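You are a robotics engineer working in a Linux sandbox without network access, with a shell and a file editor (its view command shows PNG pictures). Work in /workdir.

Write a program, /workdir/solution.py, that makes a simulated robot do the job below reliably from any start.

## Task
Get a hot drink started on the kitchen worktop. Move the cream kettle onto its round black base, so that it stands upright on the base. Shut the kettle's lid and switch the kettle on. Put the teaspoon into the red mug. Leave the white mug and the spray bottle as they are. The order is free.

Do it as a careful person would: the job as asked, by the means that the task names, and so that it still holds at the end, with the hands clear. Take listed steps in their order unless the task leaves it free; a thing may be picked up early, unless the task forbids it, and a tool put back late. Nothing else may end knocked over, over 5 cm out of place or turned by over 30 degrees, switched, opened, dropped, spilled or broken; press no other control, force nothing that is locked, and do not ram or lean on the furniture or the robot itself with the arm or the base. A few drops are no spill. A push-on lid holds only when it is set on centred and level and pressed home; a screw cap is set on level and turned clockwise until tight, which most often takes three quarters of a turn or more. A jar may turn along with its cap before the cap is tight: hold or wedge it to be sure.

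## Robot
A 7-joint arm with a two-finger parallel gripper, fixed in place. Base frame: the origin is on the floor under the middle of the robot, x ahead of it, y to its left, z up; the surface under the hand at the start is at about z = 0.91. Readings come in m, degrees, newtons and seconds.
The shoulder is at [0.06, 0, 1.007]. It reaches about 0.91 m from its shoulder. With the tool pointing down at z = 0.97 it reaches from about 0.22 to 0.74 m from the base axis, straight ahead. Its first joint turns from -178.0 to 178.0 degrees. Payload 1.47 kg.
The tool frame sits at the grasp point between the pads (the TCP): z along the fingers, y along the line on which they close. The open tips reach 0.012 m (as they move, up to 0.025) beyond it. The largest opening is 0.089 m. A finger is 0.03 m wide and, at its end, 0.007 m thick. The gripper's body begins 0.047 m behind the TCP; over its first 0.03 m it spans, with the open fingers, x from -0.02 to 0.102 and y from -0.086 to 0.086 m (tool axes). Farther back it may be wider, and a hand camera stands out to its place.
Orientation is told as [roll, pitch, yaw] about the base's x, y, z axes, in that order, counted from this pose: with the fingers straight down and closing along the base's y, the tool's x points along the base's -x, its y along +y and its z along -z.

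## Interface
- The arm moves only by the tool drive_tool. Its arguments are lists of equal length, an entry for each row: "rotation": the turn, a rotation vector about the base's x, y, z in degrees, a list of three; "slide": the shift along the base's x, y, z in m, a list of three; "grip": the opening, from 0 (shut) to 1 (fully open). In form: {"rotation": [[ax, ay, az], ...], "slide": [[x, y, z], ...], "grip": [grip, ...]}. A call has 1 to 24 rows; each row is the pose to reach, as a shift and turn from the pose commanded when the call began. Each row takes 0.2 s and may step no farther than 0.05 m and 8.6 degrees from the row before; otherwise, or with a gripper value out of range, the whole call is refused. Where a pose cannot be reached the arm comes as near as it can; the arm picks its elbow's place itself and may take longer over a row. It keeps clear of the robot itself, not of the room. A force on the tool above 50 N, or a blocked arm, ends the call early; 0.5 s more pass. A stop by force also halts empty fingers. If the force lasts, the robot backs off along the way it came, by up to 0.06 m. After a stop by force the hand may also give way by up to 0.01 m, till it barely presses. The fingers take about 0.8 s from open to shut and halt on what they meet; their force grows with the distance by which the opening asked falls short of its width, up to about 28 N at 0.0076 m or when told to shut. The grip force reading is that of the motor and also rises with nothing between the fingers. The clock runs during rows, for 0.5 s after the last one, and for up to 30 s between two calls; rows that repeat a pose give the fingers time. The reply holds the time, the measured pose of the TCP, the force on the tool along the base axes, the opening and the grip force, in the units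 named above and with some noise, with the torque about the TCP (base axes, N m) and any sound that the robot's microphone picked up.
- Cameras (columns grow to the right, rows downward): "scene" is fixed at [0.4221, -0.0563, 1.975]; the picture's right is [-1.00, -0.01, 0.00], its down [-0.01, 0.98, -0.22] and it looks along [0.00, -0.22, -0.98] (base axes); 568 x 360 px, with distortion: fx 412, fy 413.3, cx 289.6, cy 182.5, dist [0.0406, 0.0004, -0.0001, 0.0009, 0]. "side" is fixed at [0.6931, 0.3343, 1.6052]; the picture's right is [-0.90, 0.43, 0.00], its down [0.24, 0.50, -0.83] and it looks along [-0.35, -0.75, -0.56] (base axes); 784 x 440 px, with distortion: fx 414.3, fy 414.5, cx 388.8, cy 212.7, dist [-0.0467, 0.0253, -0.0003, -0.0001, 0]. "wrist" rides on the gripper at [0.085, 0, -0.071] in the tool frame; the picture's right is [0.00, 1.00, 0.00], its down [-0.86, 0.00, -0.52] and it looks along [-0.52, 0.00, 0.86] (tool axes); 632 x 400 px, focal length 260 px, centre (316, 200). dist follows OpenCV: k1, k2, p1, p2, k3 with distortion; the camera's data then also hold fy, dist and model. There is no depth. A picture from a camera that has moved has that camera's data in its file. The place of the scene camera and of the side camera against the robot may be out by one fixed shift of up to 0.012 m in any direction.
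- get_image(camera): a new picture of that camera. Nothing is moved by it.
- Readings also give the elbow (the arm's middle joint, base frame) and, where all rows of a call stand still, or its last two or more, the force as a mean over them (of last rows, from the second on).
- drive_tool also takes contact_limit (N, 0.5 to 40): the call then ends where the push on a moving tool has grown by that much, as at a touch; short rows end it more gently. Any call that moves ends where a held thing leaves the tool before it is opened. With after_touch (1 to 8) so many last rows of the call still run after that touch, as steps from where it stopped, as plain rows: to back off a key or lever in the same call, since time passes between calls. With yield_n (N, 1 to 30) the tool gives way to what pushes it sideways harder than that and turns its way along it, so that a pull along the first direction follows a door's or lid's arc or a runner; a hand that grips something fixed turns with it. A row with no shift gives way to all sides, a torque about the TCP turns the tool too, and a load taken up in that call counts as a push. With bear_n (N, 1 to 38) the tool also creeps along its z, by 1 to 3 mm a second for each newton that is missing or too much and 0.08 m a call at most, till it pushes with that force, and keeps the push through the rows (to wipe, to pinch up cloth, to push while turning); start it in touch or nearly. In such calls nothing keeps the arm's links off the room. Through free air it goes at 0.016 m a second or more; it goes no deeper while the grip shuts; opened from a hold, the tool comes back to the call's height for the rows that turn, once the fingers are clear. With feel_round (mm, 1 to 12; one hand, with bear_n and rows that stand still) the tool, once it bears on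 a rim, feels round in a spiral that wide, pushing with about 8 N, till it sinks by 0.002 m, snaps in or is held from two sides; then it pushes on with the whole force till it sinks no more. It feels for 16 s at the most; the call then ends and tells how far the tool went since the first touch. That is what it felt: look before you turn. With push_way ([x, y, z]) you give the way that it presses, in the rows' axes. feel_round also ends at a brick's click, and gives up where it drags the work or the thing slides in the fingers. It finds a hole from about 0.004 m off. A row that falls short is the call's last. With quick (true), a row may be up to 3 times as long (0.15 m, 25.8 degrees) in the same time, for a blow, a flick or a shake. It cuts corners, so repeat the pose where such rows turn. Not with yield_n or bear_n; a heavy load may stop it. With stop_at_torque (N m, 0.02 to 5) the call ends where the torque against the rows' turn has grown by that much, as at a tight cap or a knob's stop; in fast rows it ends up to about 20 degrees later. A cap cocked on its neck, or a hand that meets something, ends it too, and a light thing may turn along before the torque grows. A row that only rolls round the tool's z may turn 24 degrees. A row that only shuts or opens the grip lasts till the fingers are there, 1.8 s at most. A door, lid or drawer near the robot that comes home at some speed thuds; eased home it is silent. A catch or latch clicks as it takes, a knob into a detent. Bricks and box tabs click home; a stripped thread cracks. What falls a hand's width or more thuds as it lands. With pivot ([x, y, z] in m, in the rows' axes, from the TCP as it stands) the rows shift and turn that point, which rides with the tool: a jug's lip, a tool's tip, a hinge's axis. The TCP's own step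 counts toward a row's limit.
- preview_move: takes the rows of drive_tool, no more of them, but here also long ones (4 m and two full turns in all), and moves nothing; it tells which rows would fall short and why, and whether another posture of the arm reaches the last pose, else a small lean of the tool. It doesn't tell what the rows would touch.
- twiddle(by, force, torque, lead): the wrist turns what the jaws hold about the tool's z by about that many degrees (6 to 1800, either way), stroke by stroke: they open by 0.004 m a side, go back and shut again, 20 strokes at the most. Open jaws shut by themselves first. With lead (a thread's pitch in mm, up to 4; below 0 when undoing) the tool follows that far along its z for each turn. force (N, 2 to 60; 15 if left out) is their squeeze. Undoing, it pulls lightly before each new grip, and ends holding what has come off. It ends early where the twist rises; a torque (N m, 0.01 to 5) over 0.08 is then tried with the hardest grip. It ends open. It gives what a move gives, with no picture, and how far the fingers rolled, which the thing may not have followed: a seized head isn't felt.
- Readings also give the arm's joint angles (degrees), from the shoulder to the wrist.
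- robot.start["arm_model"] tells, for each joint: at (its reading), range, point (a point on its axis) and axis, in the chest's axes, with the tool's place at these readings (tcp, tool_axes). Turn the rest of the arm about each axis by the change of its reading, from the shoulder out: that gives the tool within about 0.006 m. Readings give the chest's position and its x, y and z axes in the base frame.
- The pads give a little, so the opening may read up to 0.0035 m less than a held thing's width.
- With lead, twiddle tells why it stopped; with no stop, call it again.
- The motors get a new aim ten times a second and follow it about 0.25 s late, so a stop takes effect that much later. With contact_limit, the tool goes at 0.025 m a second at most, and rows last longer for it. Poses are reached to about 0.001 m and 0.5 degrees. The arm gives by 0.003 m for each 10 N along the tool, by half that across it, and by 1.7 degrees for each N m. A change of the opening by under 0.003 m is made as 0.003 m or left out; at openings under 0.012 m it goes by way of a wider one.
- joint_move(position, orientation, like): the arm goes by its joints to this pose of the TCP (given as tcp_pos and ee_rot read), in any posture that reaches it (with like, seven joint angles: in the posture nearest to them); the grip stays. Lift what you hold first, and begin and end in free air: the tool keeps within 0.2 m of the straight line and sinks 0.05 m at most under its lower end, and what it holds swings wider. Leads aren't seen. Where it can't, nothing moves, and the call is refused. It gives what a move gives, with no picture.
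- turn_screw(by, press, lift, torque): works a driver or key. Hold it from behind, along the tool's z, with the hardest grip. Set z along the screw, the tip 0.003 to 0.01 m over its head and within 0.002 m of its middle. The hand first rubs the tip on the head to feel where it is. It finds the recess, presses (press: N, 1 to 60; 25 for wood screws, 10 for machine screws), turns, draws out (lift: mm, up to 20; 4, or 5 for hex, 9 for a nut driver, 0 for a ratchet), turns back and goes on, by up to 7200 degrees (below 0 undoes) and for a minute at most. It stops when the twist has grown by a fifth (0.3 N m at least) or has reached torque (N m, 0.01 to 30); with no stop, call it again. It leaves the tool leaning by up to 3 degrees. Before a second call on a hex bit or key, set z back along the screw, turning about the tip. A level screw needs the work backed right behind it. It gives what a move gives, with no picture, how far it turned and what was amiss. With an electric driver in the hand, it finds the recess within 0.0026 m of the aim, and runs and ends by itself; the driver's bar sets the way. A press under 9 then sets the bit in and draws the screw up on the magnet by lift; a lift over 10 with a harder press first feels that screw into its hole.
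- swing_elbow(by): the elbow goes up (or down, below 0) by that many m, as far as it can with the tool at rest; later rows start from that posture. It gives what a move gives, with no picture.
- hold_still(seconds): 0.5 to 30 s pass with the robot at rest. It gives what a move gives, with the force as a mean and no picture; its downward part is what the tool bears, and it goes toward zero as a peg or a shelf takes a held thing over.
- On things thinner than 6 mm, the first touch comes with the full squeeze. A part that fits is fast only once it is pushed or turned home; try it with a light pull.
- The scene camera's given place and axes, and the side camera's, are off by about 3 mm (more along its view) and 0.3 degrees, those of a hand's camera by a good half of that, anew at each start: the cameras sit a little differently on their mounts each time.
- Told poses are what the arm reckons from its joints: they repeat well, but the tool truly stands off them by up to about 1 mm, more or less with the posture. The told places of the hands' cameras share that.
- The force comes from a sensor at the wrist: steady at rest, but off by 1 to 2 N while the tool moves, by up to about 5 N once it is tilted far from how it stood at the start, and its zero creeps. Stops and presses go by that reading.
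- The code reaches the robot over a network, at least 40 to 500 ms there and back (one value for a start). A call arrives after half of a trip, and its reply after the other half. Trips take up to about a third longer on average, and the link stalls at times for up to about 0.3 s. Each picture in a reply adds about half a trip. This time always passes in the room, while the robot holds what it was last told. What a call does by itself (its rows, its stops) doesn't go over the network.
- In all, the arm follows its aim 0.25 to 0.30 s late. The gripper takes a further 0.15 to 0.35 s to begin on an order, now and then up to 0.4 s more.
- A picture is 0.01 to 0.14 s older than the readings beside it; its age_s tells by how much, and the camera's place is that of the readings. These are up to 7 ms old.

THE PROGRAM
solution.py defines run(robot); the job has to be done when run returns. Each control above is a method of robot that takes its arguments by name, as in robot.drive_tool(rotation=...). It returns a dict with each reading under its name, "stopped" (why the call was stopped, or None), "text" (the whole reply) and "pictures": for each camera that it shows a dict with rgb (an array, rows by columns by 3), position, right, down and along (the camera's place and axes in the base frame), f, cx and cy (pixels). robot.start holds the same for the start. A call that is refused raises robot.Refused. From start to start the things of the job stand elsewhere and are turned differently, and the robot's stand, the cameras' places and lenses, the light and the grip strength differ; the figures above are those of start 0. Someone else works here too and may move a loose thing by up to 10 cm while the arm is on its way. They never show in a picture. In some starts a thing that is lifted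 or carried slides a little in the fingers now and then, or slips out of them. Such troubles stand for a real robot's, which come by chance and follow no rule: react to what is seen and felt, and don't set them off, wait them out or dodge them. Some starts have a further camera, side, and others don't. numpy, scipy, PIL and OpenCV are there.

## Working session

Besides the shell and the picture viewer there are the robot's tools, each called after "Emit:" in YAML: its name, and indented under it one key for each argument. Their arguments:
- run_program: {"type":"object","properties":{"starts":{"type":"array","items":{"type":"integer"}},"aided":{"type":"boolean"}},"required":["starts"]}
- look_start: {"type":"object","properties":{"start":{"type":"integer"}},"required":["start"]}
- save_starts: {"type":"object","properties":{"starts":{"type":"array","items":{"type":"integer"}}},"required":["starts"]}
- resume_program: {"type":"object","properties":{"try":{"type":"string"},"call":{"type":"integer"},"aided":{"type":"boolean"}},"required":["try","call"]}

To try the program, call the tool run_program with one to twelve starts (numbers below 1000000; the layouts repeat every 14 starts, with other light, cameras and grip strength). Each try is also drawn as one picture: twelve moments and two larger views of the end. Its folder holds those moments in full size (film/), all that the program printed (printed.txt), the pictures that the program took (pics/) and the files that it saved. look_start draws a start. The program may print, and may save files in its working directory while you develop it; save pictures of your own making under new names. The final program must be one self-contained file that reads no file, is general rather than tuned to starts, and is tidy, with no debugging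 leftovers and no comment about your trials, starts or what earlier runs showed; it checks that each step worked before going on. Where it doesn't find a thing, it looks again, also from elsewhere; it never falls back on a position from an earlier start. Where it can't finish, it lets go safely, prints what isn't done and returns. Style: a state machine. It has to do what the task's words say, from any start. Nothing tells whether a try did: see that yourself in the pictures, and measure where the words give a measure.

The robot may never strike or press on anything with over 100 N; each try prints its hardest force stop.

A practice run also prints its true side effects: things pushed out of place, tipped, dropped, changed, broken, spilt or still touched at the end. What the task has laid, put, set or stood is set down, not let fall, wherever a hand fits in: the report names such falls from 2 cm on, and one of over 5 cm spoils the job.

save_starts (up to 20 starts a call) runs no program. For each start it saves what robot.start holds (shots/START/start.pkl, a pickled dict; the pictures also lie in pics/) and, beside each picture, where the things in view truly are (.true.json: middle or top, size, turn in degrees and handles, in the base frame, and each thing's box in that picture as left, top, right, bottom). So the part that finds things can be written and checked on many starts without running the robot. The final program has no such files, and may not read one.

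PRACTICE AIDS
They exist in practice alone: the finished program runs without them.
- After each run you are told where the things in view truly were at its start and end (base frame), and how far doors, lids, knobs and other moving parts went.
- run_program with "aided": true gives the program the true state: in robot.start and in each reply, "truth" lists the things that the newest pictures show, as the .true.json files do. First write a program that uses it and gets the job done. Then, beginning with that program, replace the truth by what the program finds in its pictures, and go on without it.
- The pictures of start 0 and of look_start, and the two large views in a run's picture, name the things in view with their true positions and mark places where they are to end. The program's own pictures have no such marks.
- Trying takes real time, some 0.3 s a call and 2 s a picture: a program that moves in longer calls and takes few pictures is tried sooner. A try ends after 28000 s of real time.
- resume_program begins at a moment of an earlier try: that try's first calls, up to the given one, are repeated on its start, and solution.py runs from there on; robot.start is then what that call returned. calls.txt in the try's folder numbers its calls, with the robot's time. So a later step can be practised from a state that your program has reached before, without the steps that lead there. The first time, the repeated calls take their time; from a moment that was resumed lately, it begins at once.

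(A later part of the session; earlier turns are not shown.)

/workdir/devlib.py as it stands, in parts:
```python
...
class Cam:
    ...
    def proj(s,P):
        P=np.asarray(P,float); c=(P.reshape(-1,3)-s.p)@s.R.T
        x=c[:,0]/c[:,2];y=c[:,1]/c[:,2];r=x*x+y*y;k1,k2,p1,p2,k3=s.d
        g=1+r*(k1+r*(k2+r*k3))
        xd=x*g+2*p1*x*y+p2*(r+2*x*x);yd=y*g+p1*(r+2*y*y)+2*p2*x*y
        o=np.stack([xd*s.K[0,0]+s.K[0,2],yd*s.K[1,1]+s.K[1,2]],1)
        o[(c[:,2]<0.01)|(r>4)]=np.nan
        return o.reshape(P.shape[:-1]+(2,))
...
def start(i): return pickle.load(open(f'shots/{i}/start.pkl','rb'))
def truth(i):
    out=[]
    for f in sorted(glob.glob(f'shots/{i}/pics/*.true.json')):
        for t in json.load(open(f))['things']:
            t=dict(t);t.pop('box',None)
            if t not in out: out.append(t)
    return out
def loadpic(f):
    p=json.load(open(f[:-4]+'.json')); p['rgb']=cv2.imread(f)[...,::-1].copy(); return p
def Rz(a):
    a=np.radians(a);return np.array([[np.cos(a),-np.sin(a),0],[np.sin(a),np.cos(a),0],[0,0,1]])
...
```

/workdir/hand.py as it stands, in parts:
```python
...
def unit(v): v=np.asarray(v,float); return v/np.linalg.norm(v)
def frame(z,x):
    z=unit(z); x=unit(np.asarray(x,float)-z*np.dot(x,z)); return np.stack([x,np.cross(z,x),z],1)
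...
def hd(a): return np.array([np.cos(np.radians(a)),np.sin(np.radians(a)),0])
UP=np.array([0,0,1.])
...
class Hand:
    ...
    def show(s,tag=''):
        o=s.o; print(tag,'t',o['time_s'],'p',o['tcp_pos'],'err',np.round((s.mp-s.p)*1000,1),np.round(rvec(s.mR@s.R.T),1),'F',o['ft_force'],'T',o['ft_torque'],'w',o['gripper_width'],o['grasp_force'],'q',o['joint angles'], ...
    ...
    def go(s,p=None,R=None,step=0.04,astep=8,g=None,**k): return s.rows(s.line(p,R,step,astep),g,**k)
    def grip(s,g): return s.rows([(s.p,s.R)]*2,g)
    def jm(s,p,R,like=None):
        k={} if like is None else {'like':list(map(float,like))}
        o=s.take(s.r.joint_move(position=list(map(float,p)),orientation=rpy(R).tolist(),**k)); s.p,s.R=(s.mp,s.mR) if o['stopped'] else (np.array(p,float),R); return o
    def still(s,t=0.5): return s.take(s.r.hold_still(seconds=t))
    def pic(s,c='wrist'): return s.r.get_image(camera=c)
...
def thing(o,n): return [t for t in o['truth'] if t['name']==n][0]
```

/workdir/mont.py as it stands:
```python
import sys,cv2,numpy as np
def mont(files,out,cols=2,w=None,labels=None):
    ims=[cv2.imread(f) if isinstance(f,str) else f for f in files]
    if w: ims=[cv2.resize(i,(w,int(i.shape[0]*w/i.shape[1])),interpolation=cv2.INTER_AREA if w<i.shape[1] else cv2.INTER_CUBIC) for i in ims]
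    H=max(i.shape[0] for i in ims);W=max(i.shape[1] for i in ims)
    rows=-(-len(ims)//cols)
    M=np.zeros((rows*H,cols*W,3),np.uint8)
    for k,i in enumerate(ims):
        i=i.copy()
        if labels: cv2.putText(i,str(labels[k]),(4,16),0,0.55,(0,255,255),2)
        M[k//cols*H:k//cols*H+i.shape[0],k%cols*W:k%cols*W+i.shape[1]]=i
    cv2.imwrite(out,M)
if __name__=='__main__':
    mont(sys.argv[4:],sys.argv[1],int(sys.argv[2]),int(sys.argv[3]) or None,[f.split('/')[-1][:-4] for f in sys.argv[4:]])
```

View /workdir/runs/002_start6/film.png

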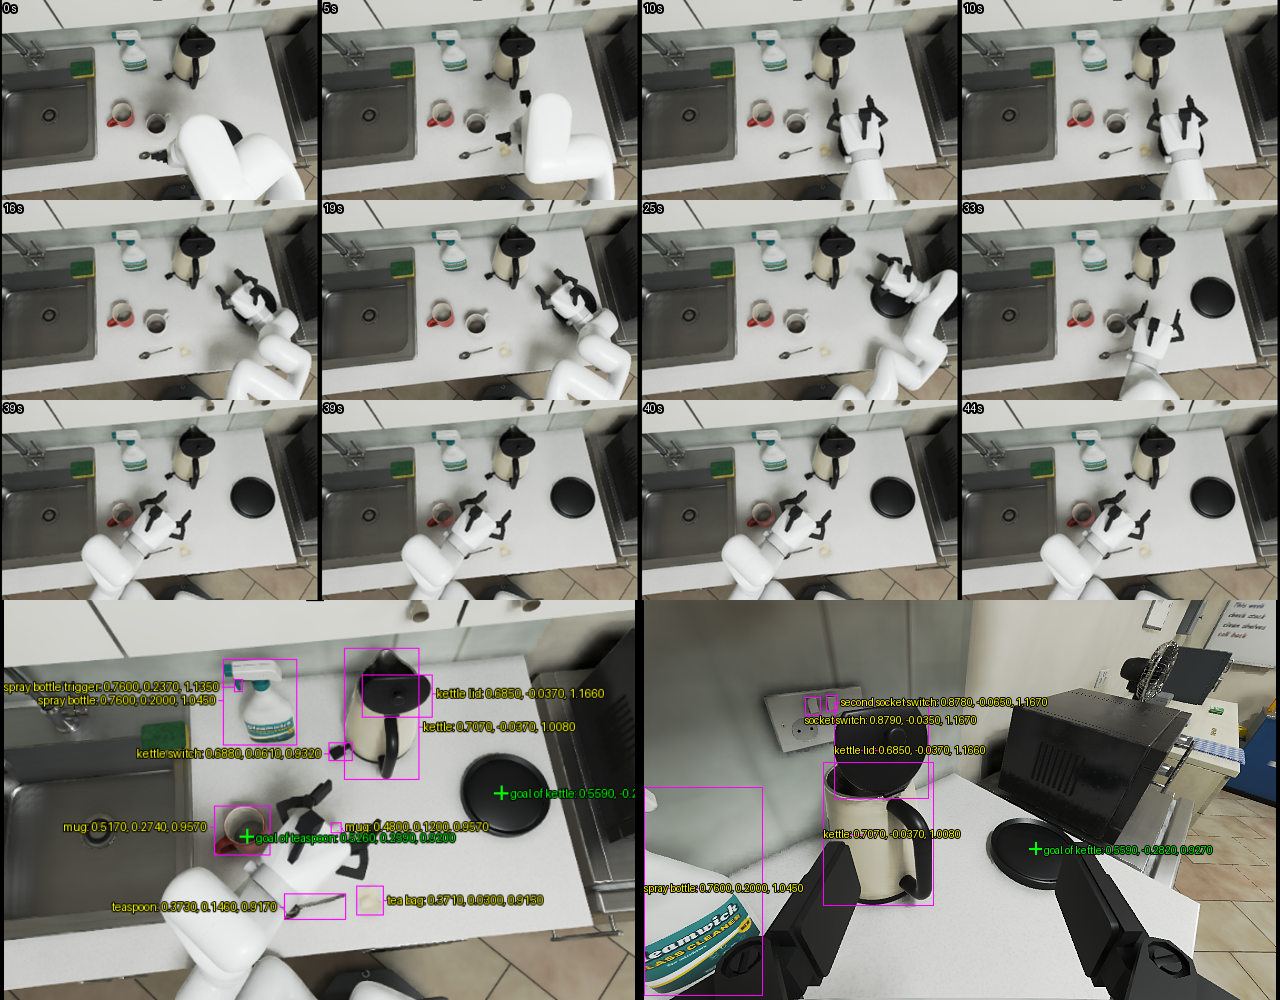

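```bash
cd /workdir; ls runs runs/002_start6 runs/002_start6/pics runs/002_start6/film; head -c 1500 runs/002_start6/calls.txt; python3 mont.py v/a.png 3 0 runs/002_start6/pics/*wrist.png
```

```text
runs:
002_start6

runs/002_start6:
calls.txt
film
film.png
pics
printed.txt
solution.py

runs/002_start6/film:
00_0s.png
01_5s.png
02_10s.png
03_10s.png
04_16s.png
05_19s.png
06_25s.png
07_33s.png
08_39s.png
09_39s.png
10_40s.png
11_44s.png

runs/002_start6/pics:
000_scene.json
000_scene.png
000_side.json
000_side.png
000_wrist.json
000_wrist.png
004_wrist.json
004_wrist.png
007_wrist.json
007_wrist.png
011_wrist.json
011_wrist.png
015_wrist.json
015_wrist.png
016_side.json
016_side.png
017_scene.json
017_scene.png
020_wrist.json
020_wrist.png
024_wrist.json
024_wrist.png
027_wrist.json
027_wrist.png
031_wrist.json
031_wrist.png
035_wrist.json
035_wrist.png
036_side.json
036_side.png
037_scene.json
037_scene.png
040_wrist.json
040_wrist.png
1 1.1 s drive_tool
2 5.2 s joint_move
3 5.5 s get_image
4 8.8 s drive_tool
5 10.1 s hold_still
6 10.4 s get_image
7 12.4 s drive_tool
8 13.8 s hold_still
9 14.0 s get_image
10 16.1 s drive_tool
11 17.4 s hold_still
12 17.8 s get_image
13 18.2 s get_image
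14 18.9 s get_image
15 20.8 s drive_tool
16 22.1 s hold_still
17 22.4 s get_image
18 23.7 s drive_tool
19 25.0 s hold_still
20 25.3 s get_image
21 27.9 s drive_tool
22 29.2 s hold_still
23 29.5 s get_image
24 33.2 s drive_tool
25 34.6 s hold_still
26 35.0 s get_image
27 37.8 s drive_tool
28 39.1 s hold_still
29 39.5 s get_image
30 40.0 s get_image
31 40.5 s get_image
32 41.9 s drive_tool
33 43.2 s hold_still
34 43.5 s get_image
```

View /workdir/v/a.png

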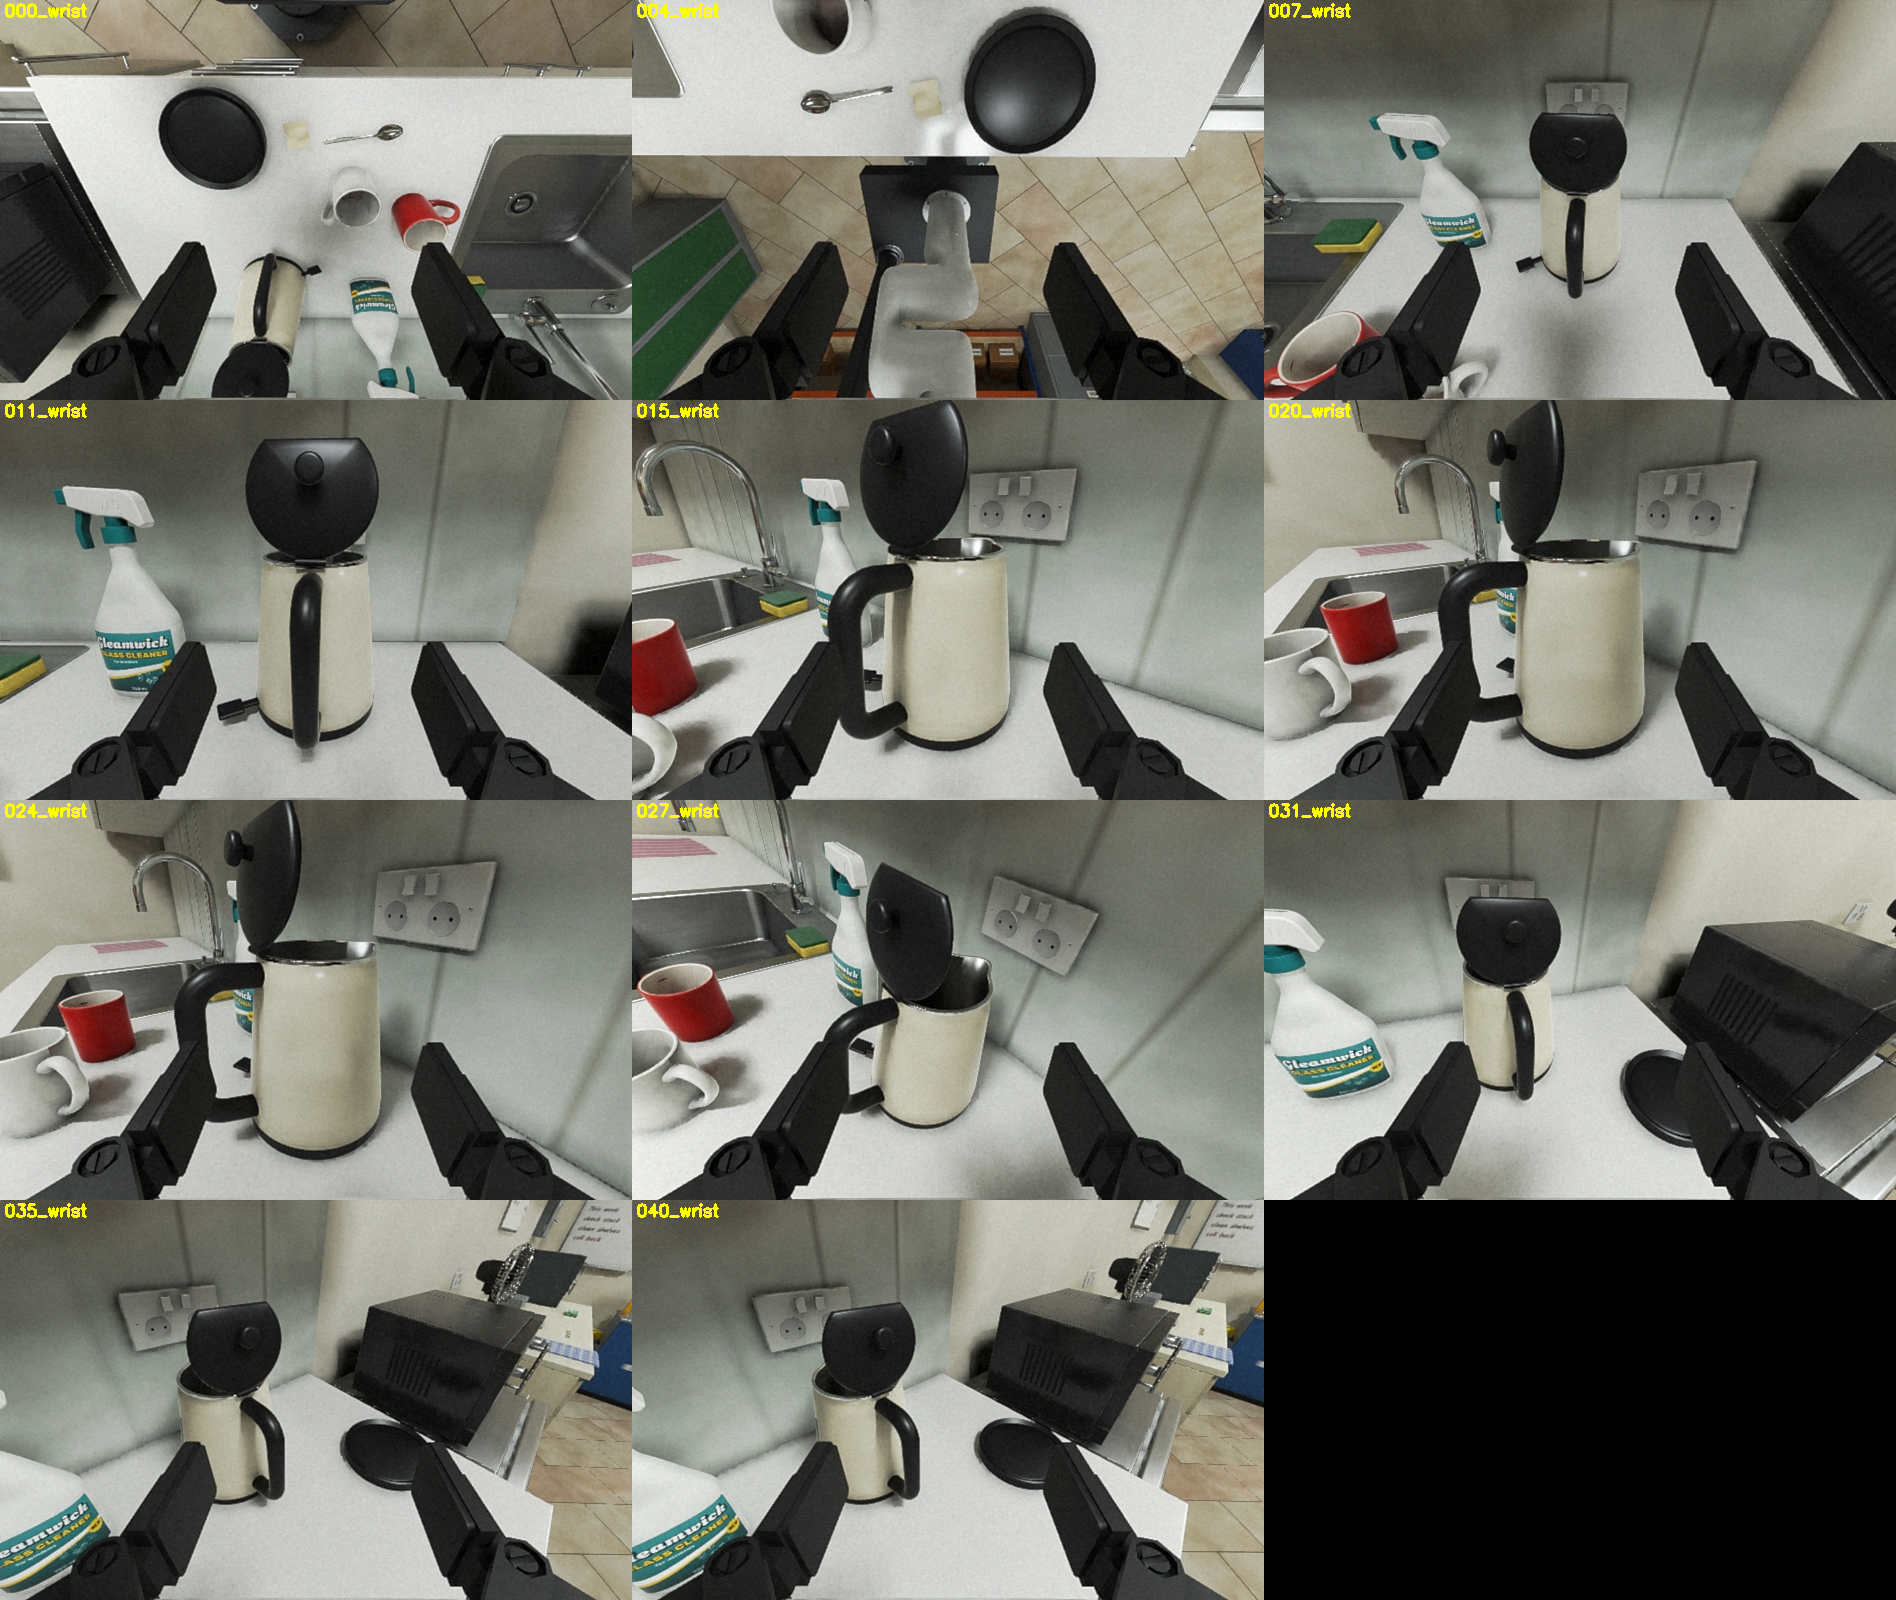

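```bash
cd /workdir; cat > t1.py <<'E'
from devlib import *
from mont import mont
ax=np.array([0.707,-0.037,0])-0.0315*Rz(177)[:,0]
def rect(f,ang,lo=-0.1,hi=0.16,z0=0.90,z1=1.24,s=0.0005):
    c=Cam(loadpic(f));a=np.arange(lo,hi,s);z=np.arange(z1,z0,-s)
    Z,A=np.meshgrid(z,a,indexing='ij')
    P=ax+A[...,None]*Rz(ang)[:,0]+Z[...,None]*[0,0,1]
    m=np.nan_to_num(c.proj(P),nan=-1).astype('f4')
    im=cv2.remap(c.rgb[...,::-1].copy(),m[...,0],m[...,1],2)
    im=(255*(im/255)**0.6).astype('u1')
    for k in np.arange(-0.1,0.16,0.02):
        x=int(round((k-lo)/s));im[::4,x]=(0,0,255);cv2.putText(im,'%d'%round(k*1000),(x,im.shape[0]-4),0,0.35,(255,0,0))
    for k in np.arange(0.91,1.24,0.02):
        y=int(round((z1-k)/s));im[y,::4]=(0,0,255);cv2.putText(im,'%d'%round((k-.91)*1000),(0,y),0,0.35,(255,0,0))
    return im
d='runs/002_start6/pics/'
mont([rect(d+'024_wrist.png',177),rect(d+'011_wrist.png',87),rect(d+'011_wrist.png',117)],'v/a.png',3)
E
python3 t1.py
```

```text
(no output)
```

View /workdir/v/a.png

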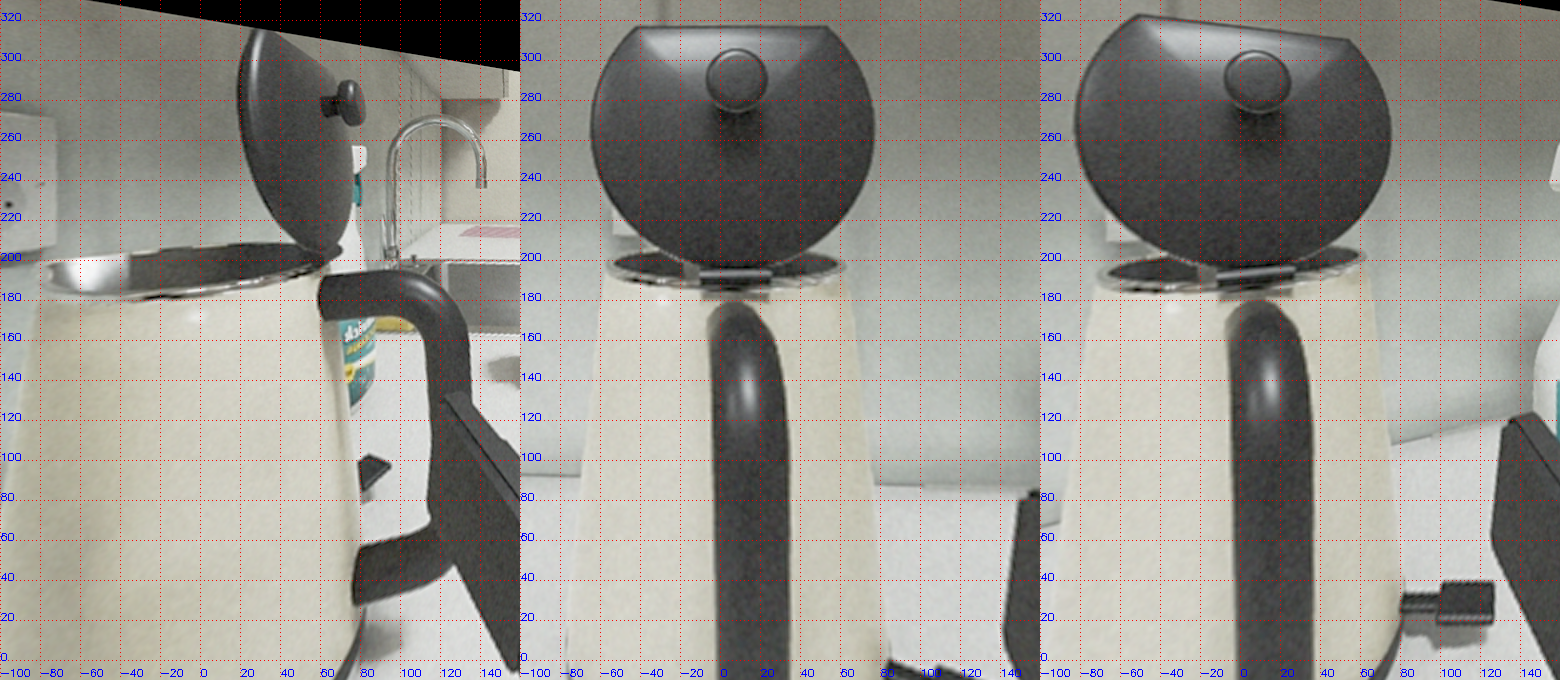

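```bash
cd /workdir; cat > t2.py <<'E'
from devlib import *
rows=[]
for i in range(14):
    T=truth(i);g=lambda n:[t for t in T if t['name']==n][0]
    k,l,s=g('kettle'),g('kettle lid'),g('kettle switch')
    R=Rz(k['yaw']);c=np.array(k['centre'])*[1,1,0]+[0,0,.91]
    f=lambda p:(np.array(p)-c)@R
    rows.append(np.r_[f(k['handles'][0]),f(l['pivot']),f(l['centre']),f(l['handles'][0]),f(s['pivot']),f(s['centre']),f(s['handles'][0]),np.array(s['axis'])@R])
m=np.mean(rows,0).reshape(-1,3);print(np.round(m,4))
d=np.array([-m[-1,1],m[-1,0]]);print(np.degrees(np.arctan2(d[1],d[0])))
p=m[4,:2];print('axis x',p[0]-p[1]*d[0]/d[1])
for i in (0,2,11):
    s=start(i);a=s['arm_model'];print(s['chest position'],s['chest axes'],a)
E
python3 t2.py; cat runs/002_start6/printed.txt | head -5
```

```text
[[ 9.370e-02 -2.000e-04  1.130e-01]
 [ 3.000e-02 -2.000e-04  1.990e-01]
 [ 2.170e-02  4.000e-04  2.560e-01]
 [ 4.270e-02 -2.000e-04  2.760e-01]
 [ 4.400e-03 -6.270e-02  2.200e-02]
 [ 2.400e-02 -9.660e-02  2.200e-02]
 [ 2.630e-02 -1.011e-01  2.600e-02]
 [ 8.689e-01  4.982e-01  0.000e+00]]
119.82695011643449
axis x -0.03156556146645976
[0.0, -0.0, 1.0069] [[1.0, 0.0002, 0.0], [-0.0002, 1.0, 0.0], [0.0, 0.0, 1.0]] {'at': [-53.4, -14.66, 0.12, 67.92, 0.04, 126.73, 126.7], 'range': [[-175.0, 175.0], [-116.0, 118.0], [-175.0, 175.0], [-3.0, 181.0], [-175.0, 175.0], [-95.0, 178.0], [-175.0, 175.0]], 'point': [[0.06, 0.0, 0.0], [0.06, 0.0, 0.0], [0.0158, 0.0595, 0.2835], [0.0462, 0.0188, 0.2967], [0.1827, -0.164, 0.5637], [0.1827, -0.164, 0.5637], [0.2281, -0.2249, 0.4667]], 'axis': [[0.0, 0.0, 1.0], [0.8029, 0.5962, 0.0], [-0.1509, 0.2032, 0.9674], [0.8016, 0.5978, -0.0005], [0.4794, -0.6422, 0.5981], [0.8014, 0.5982, 0.0], [0.0, 0.0, -1.0]], 'slides': [False, False, False, False, False, False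, False], 'tcp': [0.2281, -0.2249, 0.3169], 'tool_axes': [[-1.0, -0.0007, 0.0], [-0.0007, 1.0, 0.0], [0.0, 0.0, -1.0]]}
[0.0001, -0.0001, 1.0069] [[1.0, -0.0002, 0.0], [0.0002, 1.0, 0.0], [0.0, 0.0, 1.0]] {'at': [60.06, -23.48, -16.21, 80.2, -7.6, 122.17, -138.94], 'range': [[-175.0, 175.0], [-116.0, 118.0], [-175.0, 175.0], [-3.0, 181.0], [-175.0, 175.0], [-95.0, 178.0], [-175.0, 175.0]], 'point': [[0.06, 0.0, 0.0], [0.06, 0.0, 0.0], [0.0017, -0.1012, 0.2687], [0.0375, -0.0684, 0.2888], [0.2318, 0.0874, 0.5364], [0.2318, 0.0874, 0.5364], [0.2892, 0.1373, 0.4395]], 'axis': [[0.0, 0.0, 1.0], [-0.8665, 0.4991, 0.0], [-0.1989, -0.3453, 0.9172], [-0.7042, 0.7012, 0.1113], [0.6378, 0.5559, 0.5331], [-0.6568, 0.7541, -0.0007], [0.0011, 0.0, -1.0]], 'slides': [False, False, False, False, False, False, False], 'tcp': [0.2893, 0.1373, 0.2897], 'tool_axes': [[-1.0, 0.0002, -0.0011], [0.0002, 1.0, 0.0], [0.0011, 0.0, -1.0]]}
[0.0001, -0.0001, 1.0069] [[1.0, -0.0004, 0.0], [0.0004, 1.0, 0.0], [0.0, 0.0, 1.0]] {'at': [-114.86, -8.12, -2.78, 68.05, -0.49, 120.05, 62.15], 'range': [[-175.0, 175.0], [-116.0, 118.0], [-175.0, 175.0], [-3.0, 181.0], [-175.0, 175.0], [-95.0, 178.0], [-175.0, 175.0]], 'point': [[0.06, 0.0, 0.0], [0.06, 0.0, 0.0], [0.0774, 0.0376, 0.2901], [0.0533, -0.0085, 0.2975], [-0.0676, -0.236, 0.5361], [-0.0676, -0.236, 0.5361], [-0.1031, -0.3031, 0.4392]], 'axis': [[0.0, 0.0, 1.0], [0.9074, -0.4204, 0.0], [0.0594, 0.1282, 0.99], [0.8861, -0.4635, 0.0069], [-0.4042, -0.7653, 0.501], [0.8841, -0.4673, -0.0005], [-0.0005, 0.0, -1.0]], 'slides': [False, False, False, False, False, False, False], 'tcp': [-0.1032, -0.3031, 0.2894], 'tool_axes': [[-1.0, 0.0001, 0.0005], [0.0001, 1.0, 0.0], [-0.0005, 0.0, -1.0]]}
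{'name': 'kettle', 'centre': [0.707, -0.037, 1.008], 'size': [0.219, 0.156, 0.196], 'yaw': 177.0, 'tilt': 0, 'foot_top_z': [0.91, 1.106], 'handles': [[0.613, -0.032, 1.023]]}
dict_keys(['stopped', 'text', 'time_s', 'tcp_pos', 'ee_rot', 'ft_force', 'ft_torque', 'gripper_width', 'grasp_force', 'joint angles', 'elbow', "joints allow a turn about the tool's z of", 'chest position', 'chest axes', 'truth', 'pictures'])
time_s: 1.1
tcp_pos: [0.3297, -0.0001, 1.2795]
ee_rot: [0.1, 0.0, 0.0]
```

```bash
cd /workdir; cat > arm.py <<'E'
import numpy as np
from hand import *
def skew(a): return np.array([[0,-a[2],a[1]],[a[2],0,-a[0]],[-a[1],a[0],0]])
def chain(a,b,r,n): return [tuple(np.array(a)+(np.array(b)-np.array(a))*t)+(r,) for t in np.linspace(0,1,n)]
# spheres at zero angles, from the shoulder
LINKS={1:chain((0,0,0),(0,0.075,0),0.055,3)+chain((0,0.075,0),(0,0.07,0.12),0.05,3)+chain((0,0.07,0.12),(0,0,0.17),0.052,3),
 2:chain((0,0,0.17),(0.0525,0,0.293),0.055,4)+chain((0.0525,-0.02,0.293),(0.0525,0.02,0.293),0.055,2),
 3:chain((0.0525,-0.075,0.293),(0.13,-0.07,0.2),0.05,4)+chain((0.13,-0.07,0.2),(0.13,0,0.14),0.05,3),
 4:chain((0.13,0,0.14),(0.13,0,0.08),0.048,2)+chain((0.13,0,0.08),(0.13,0.06,0.02),0.045,3)+chain((0.13,0.06,0.02),(0.13,0.06,-0.0495),0.045,3),
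 5:chain((0.13,0,-0.0495),(0.206,0,-0.0495),0.05,3)+chain((0.206,0,-0.02),(0.206,0,-0.11),0.047,4)}
class Arm:
    def __init__(s,start):
        m=start['arm_model'];C=np.array(start['chest axes']).T;o=np.array(start['chest position'])
        s.lim=np.array(m['range'],float)
        s.pt=np.array(m['point'])@C.T+o; s.ax=np.array([unit(a) for a in m['axis']])@C.T
        s.tcp=C@m['tcp']+o; s.tool=C@Rot.from_matrix(np.array(m['tool_axes']).T).as_matrix()
        s.prep(); s.pt,s.ax,s.tcp,s.tool,_=s.fk(-np.array(m['at'])); s.prep()
    def prep(s): s.K=np.array([skew(a) for a in s.ax]); s.K2=s.K@s.K
    def fk(s,q):
        q=np.radians(q);Rs=np.eye(3)+np.sin(q)[:,None,None]*s.K+(1-np.cos(q))[:,None,None]*s.K2
        ts=s.pt-np.einsum('ijk,ik->ij',Rs,s.pt)
        R=np.eye(3);t=np.zeros(3);P=np.empty((7,3));A=np.empty((7,3));T=[]
        for i in range(7):
            P[i]=R@s.pt[i]+t;A[i]=R@s.ax[i];t=R@ts[i]+t;R=R@Rs[i];T.append((R,t))
        return P,A,R@s.tcp+t,R@s.tool,T
    def balls(s,q):
        T=s.fk(q)[4];o=[]
        for i,b in LINKS.items():
            b=np.array(b);o.append(np.c_[(b[:,:3]+s.pt[1])@T[i][0].T+T[i][1],b[:,3]])
        return np.vstack(o)
E
cat > t3.py <<'E'
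from devlib import *
from arm import *
from mont import mont
a=Arm(start(0));np.set_printoptions(precision=4,suppress=True);print(a.pt-a.pt[1],a.ax,a.tcp-a.pt[1],a.tool)
ims=[]
for i,cn in [(2,'side'),(11,'scene'),(10,'scene'),(12,'side'),(7,'side'),(3,'scene')]:
    s=start(i);c=Cam(s['pictures'][cn]);im=c.rgb[...,::-1].copy();im=cv2.resize(im,None,fx=1.5,fy=1.5)
    for b in a.balls(s['joint angles']):
        uv=c.proj(b[:3])*1.5
        if np.isfinite(uv).all(): cv2.circle(im,tuple(uv.astype(int).tolist()),int(1.5*c.K[0,0]*b[3]/((b[:3]-c.p)@c.R[2])),(0,0,255),1)
    x=int(np.clip(c.proj(np.array([.1,0,1.3]))[0]*1.5-300,0,im.shape[1]-600));ims.append(im[:540,x:x+600])
mont(ims,'v/a.png',3)
E
python3 t3.py
```

```text
[[ 0.      0.      0.    ]
 [ 0.      0.      0.    ]
 [ 0.     -0.      0.293 ]
 [ 0.0525  0.      0.2929]
 [-0.025   0.      0.6355]
 [-0.025   0.      0.6355]
 [-0.1009 -0.      0.7325]] [[ 0.      0.      1.    ]
 [-0.0001  1.      0.    ]
 [-0.     -0.      1.    ]
 [-0.0002  1.      0.    ]
 [ 0.0001  0.      1.    ]
 [-0.0001  1.     -0.    ]
 [ 0.0002  0.      1.    ]] [-0.1009 -0.      0.8823] [[-1.      0.0001  0.0002]
 [-0.0001 -1.      0.    ]
 [ 0.0002  0.      1.    ]]
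```

View /workdir/v/a.png

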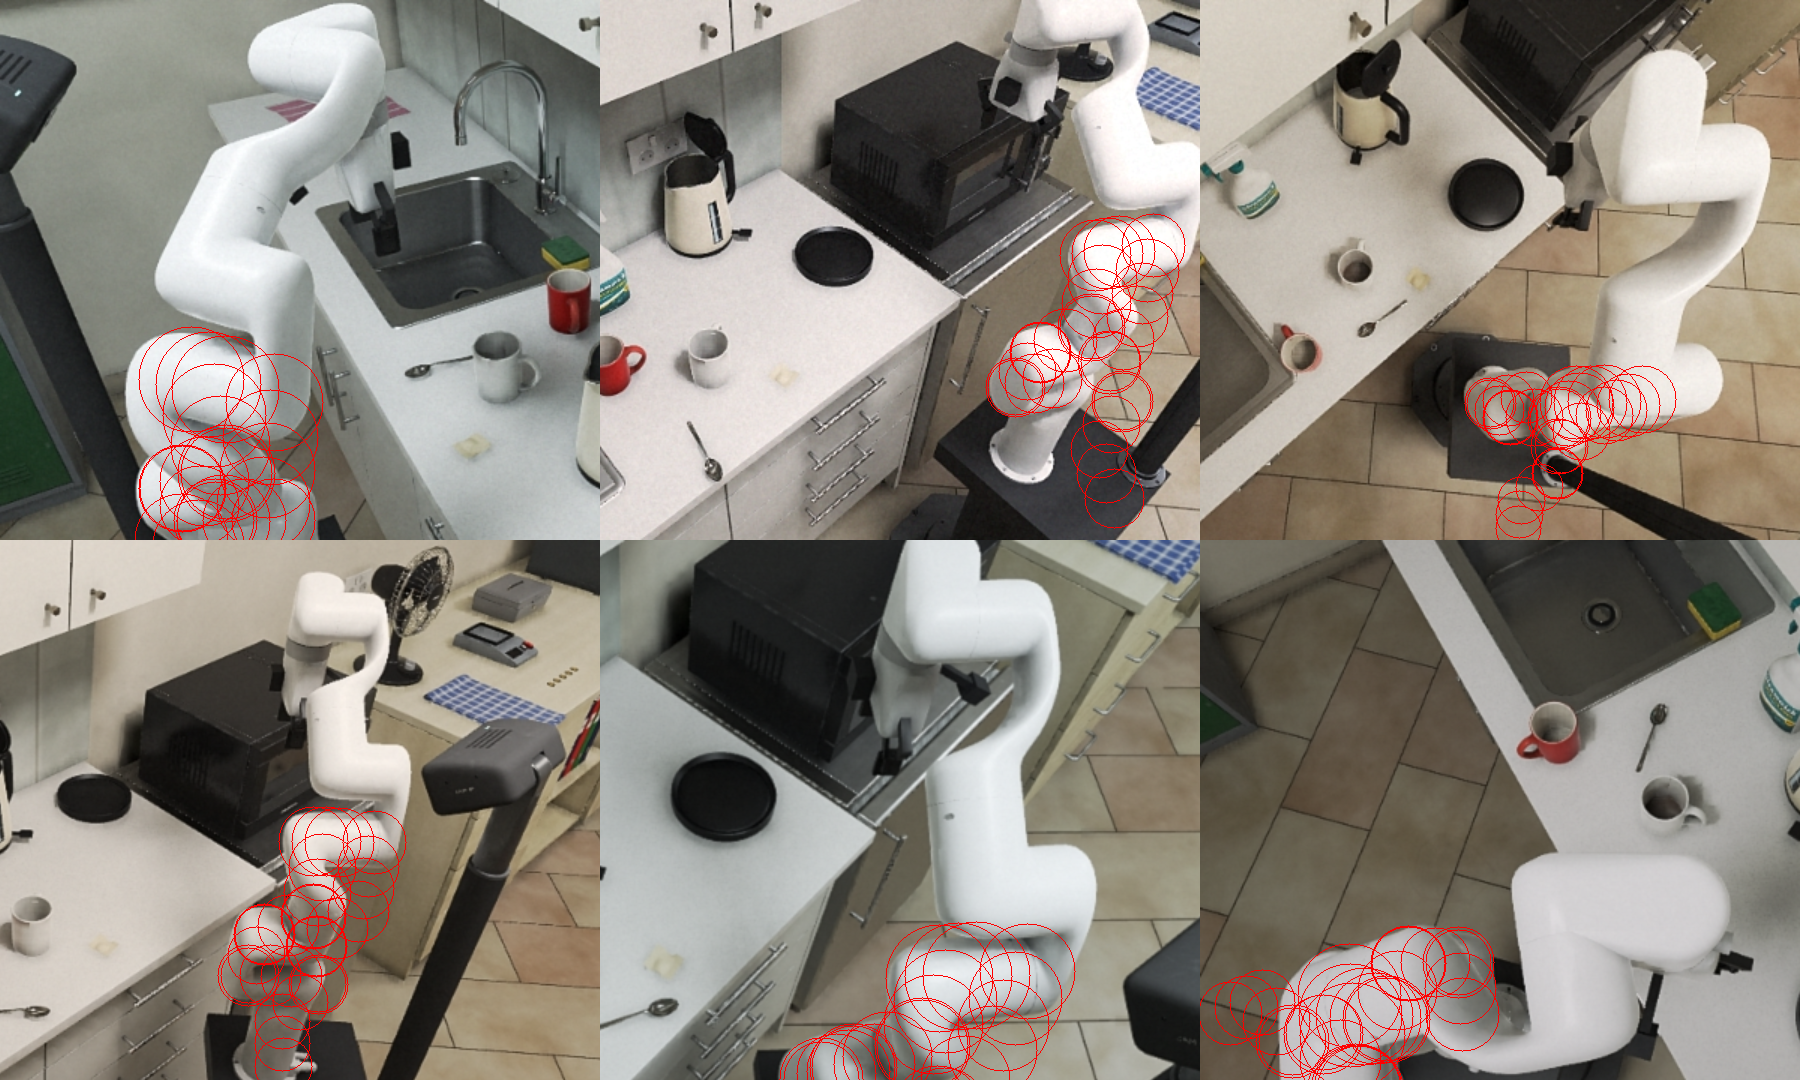

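```bash
cd /workdir; python3 - <<'E'
import re
s=open('arm.py').read()
i=s.index(" 3:chain");j=s.index("class Arm")
s=s[:i]+""" 3:chain((0.0525,-0.075,0.293),(-0.025,-0.075,0.38),0.048,4)+chain((-0.025,-0.075,0.38),(-0.025,0.0,0.38),0.05,3)+chain((-0.025,0,0.38),(-0.025,0,0.45),0.05,3),
 4:chain((-0.025,0,0.45),(-0.025,0,0.5),0.048,2)+chain((-0.025,0,0.5),(-0.025,-0.075,0.57),0.042,3)+chain((-0.025,-0.075,0.57),(-0.025,-0.07,0.6355),0.045,3),
 5:chain((-0.025,-0.03,0.6355),(-0.025,0.02,0.6355),0.048,2)+chain((-0.025,0.01,0.6355),(-0.101,0,0.6355),0.05,3)+chain((-0.101,0,0.61),(-0.101,0,0.72),0.046,4)}
"""+s[j:]
open('arm.py','w').write(s)
E
python3 t3.py >/dev/null
```

```text
(no output)
```

View /workdir/v/a.png

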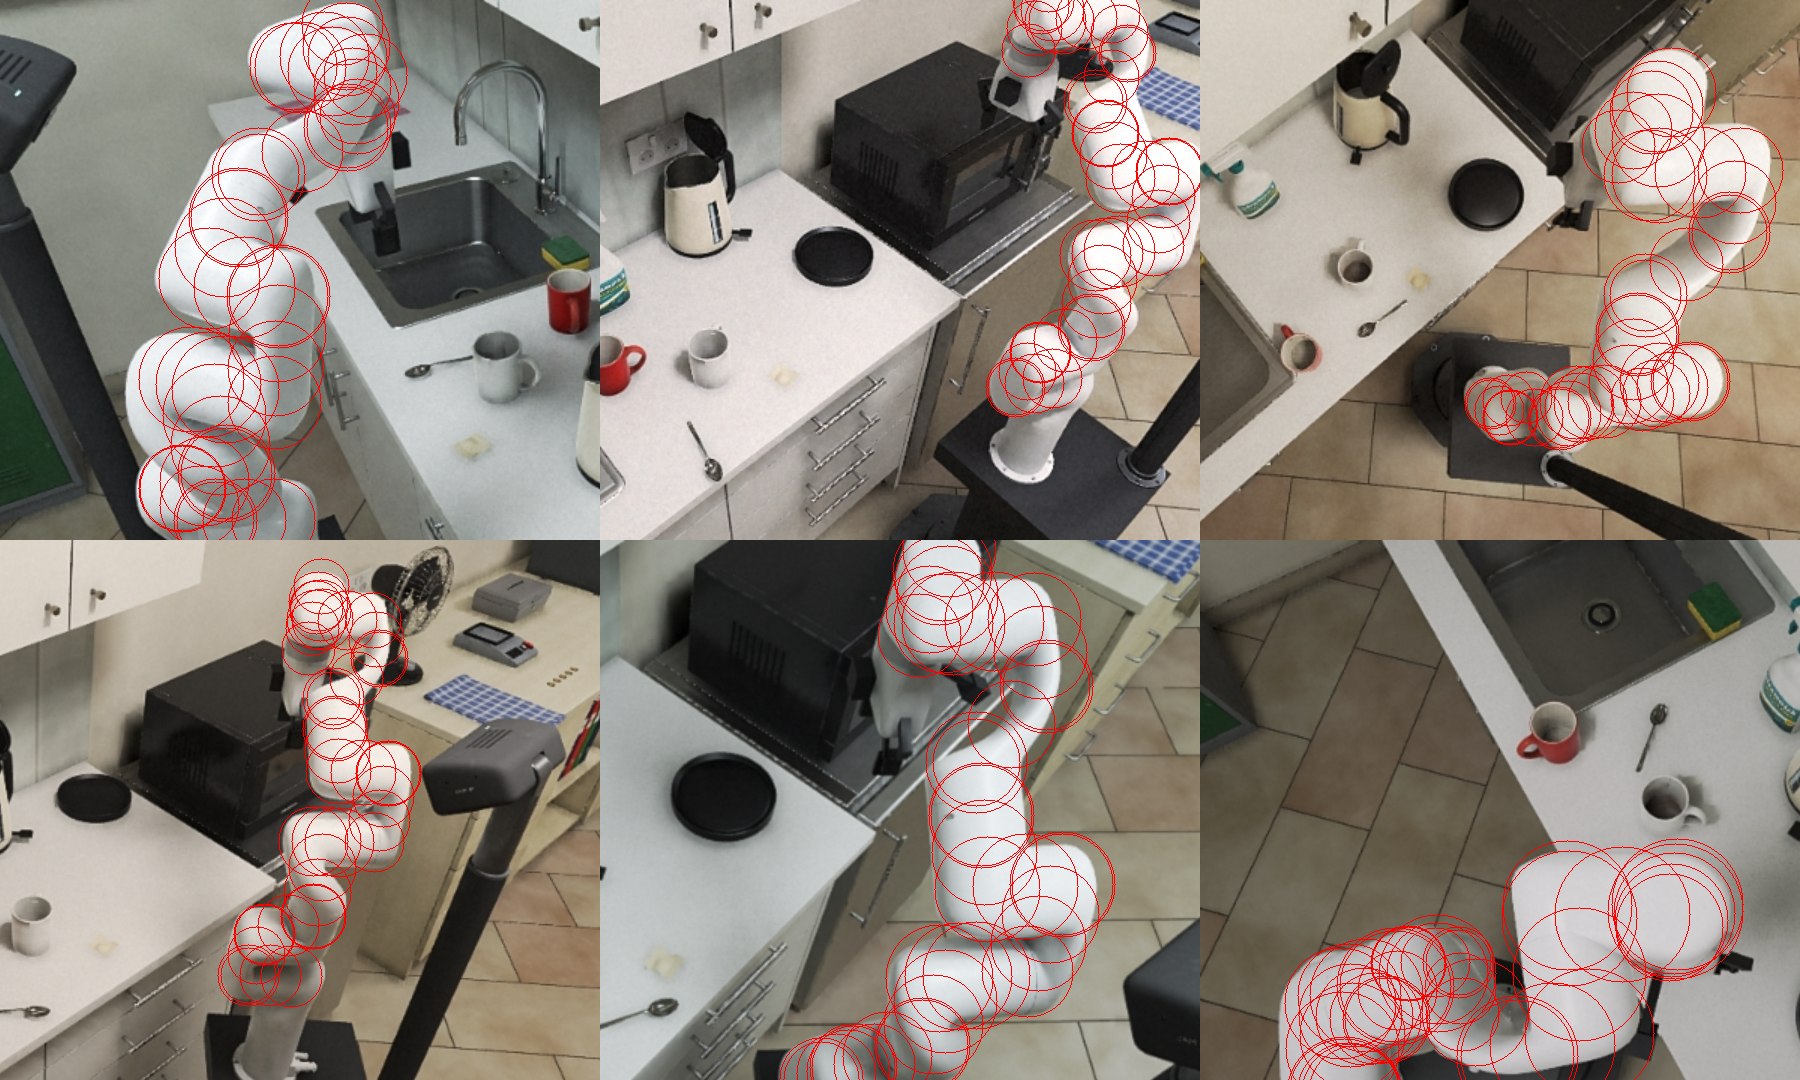

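```bash
cd /workdir; cat > solution.py <<'E'
import sys; sys.path.insert(0,'/workdir')
from hand import *
def st(h):
    k=thing(h.o,'kettle');l=thing(h.o,'kettle lid')
    print('   K',k['centre'],k['yaw'],k['tilt'],'lid',l['now'],'p',h.o['tcp_pos'],'F',h.o['ft_force'],'T',h.o['ft_torque'],'w',h.o['gripper_width'],h.o['grasp_force'],h.o['stopped'] or '',h.o['text'].split('chest axes')[1].split('\n')[1:])
def run(robot):
    h=Hand(robot)
    k=thing(robot.start,'kettle')
    X=hd(k['yaw']);c=np.array(k['centre'])-0.0315*X; c[2]=0.91
    R=frame(-X*0.707-UP*0.707,UP)
    h.jm([0.42,0,1.25],R,[0,-15,0,110,0,30,0]);h.show()
    piv=c+0.0616*X+0.199*UP
    h.grip(0)
    def tip(a,n=0.027,r=0.0745):
        d=-X*np.cos(np.radians(a))+UP*np.sin(np.radians(a));nn=X*np.sin(np.radians(a))+UP*np.cos(np.radians(a))
        return piv+d*r+nn*n-0.025*R[:,2]
    h.go(tip(82,0.05));h.show();h.pic()
    for a in (82,75,65,55,45,35,25,15,8,4,2):
        h.go(tip(a),step=0.01);h.still();st(h)
    h.pic();h.pic('side')
    h.go(tip(0,0.01),step=0.004,contact_limit=15);st(h)
    h.still();st(h)
    h.go(tip(0,0.07));h.still();st(h);h.pic()
    g=c+0.122*X+0.155*UP
    h.go(g-0.07*R[:,2]+UP*0.03,g=0.7);h.go(g-0.07*R[:,2]);h.show();h.pic()
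    h.go(g,step=0.02);h.show();h.pic();h.pic('side')
    h.grip(0);h.still();st(h)
    for i in range(6):
        h.go(h.p+UP*0.008,step=0.004);h.still();st(h)
    h.pic();h.pic('side');h.still(5);st(h)
E
```

```text
(no output)
```

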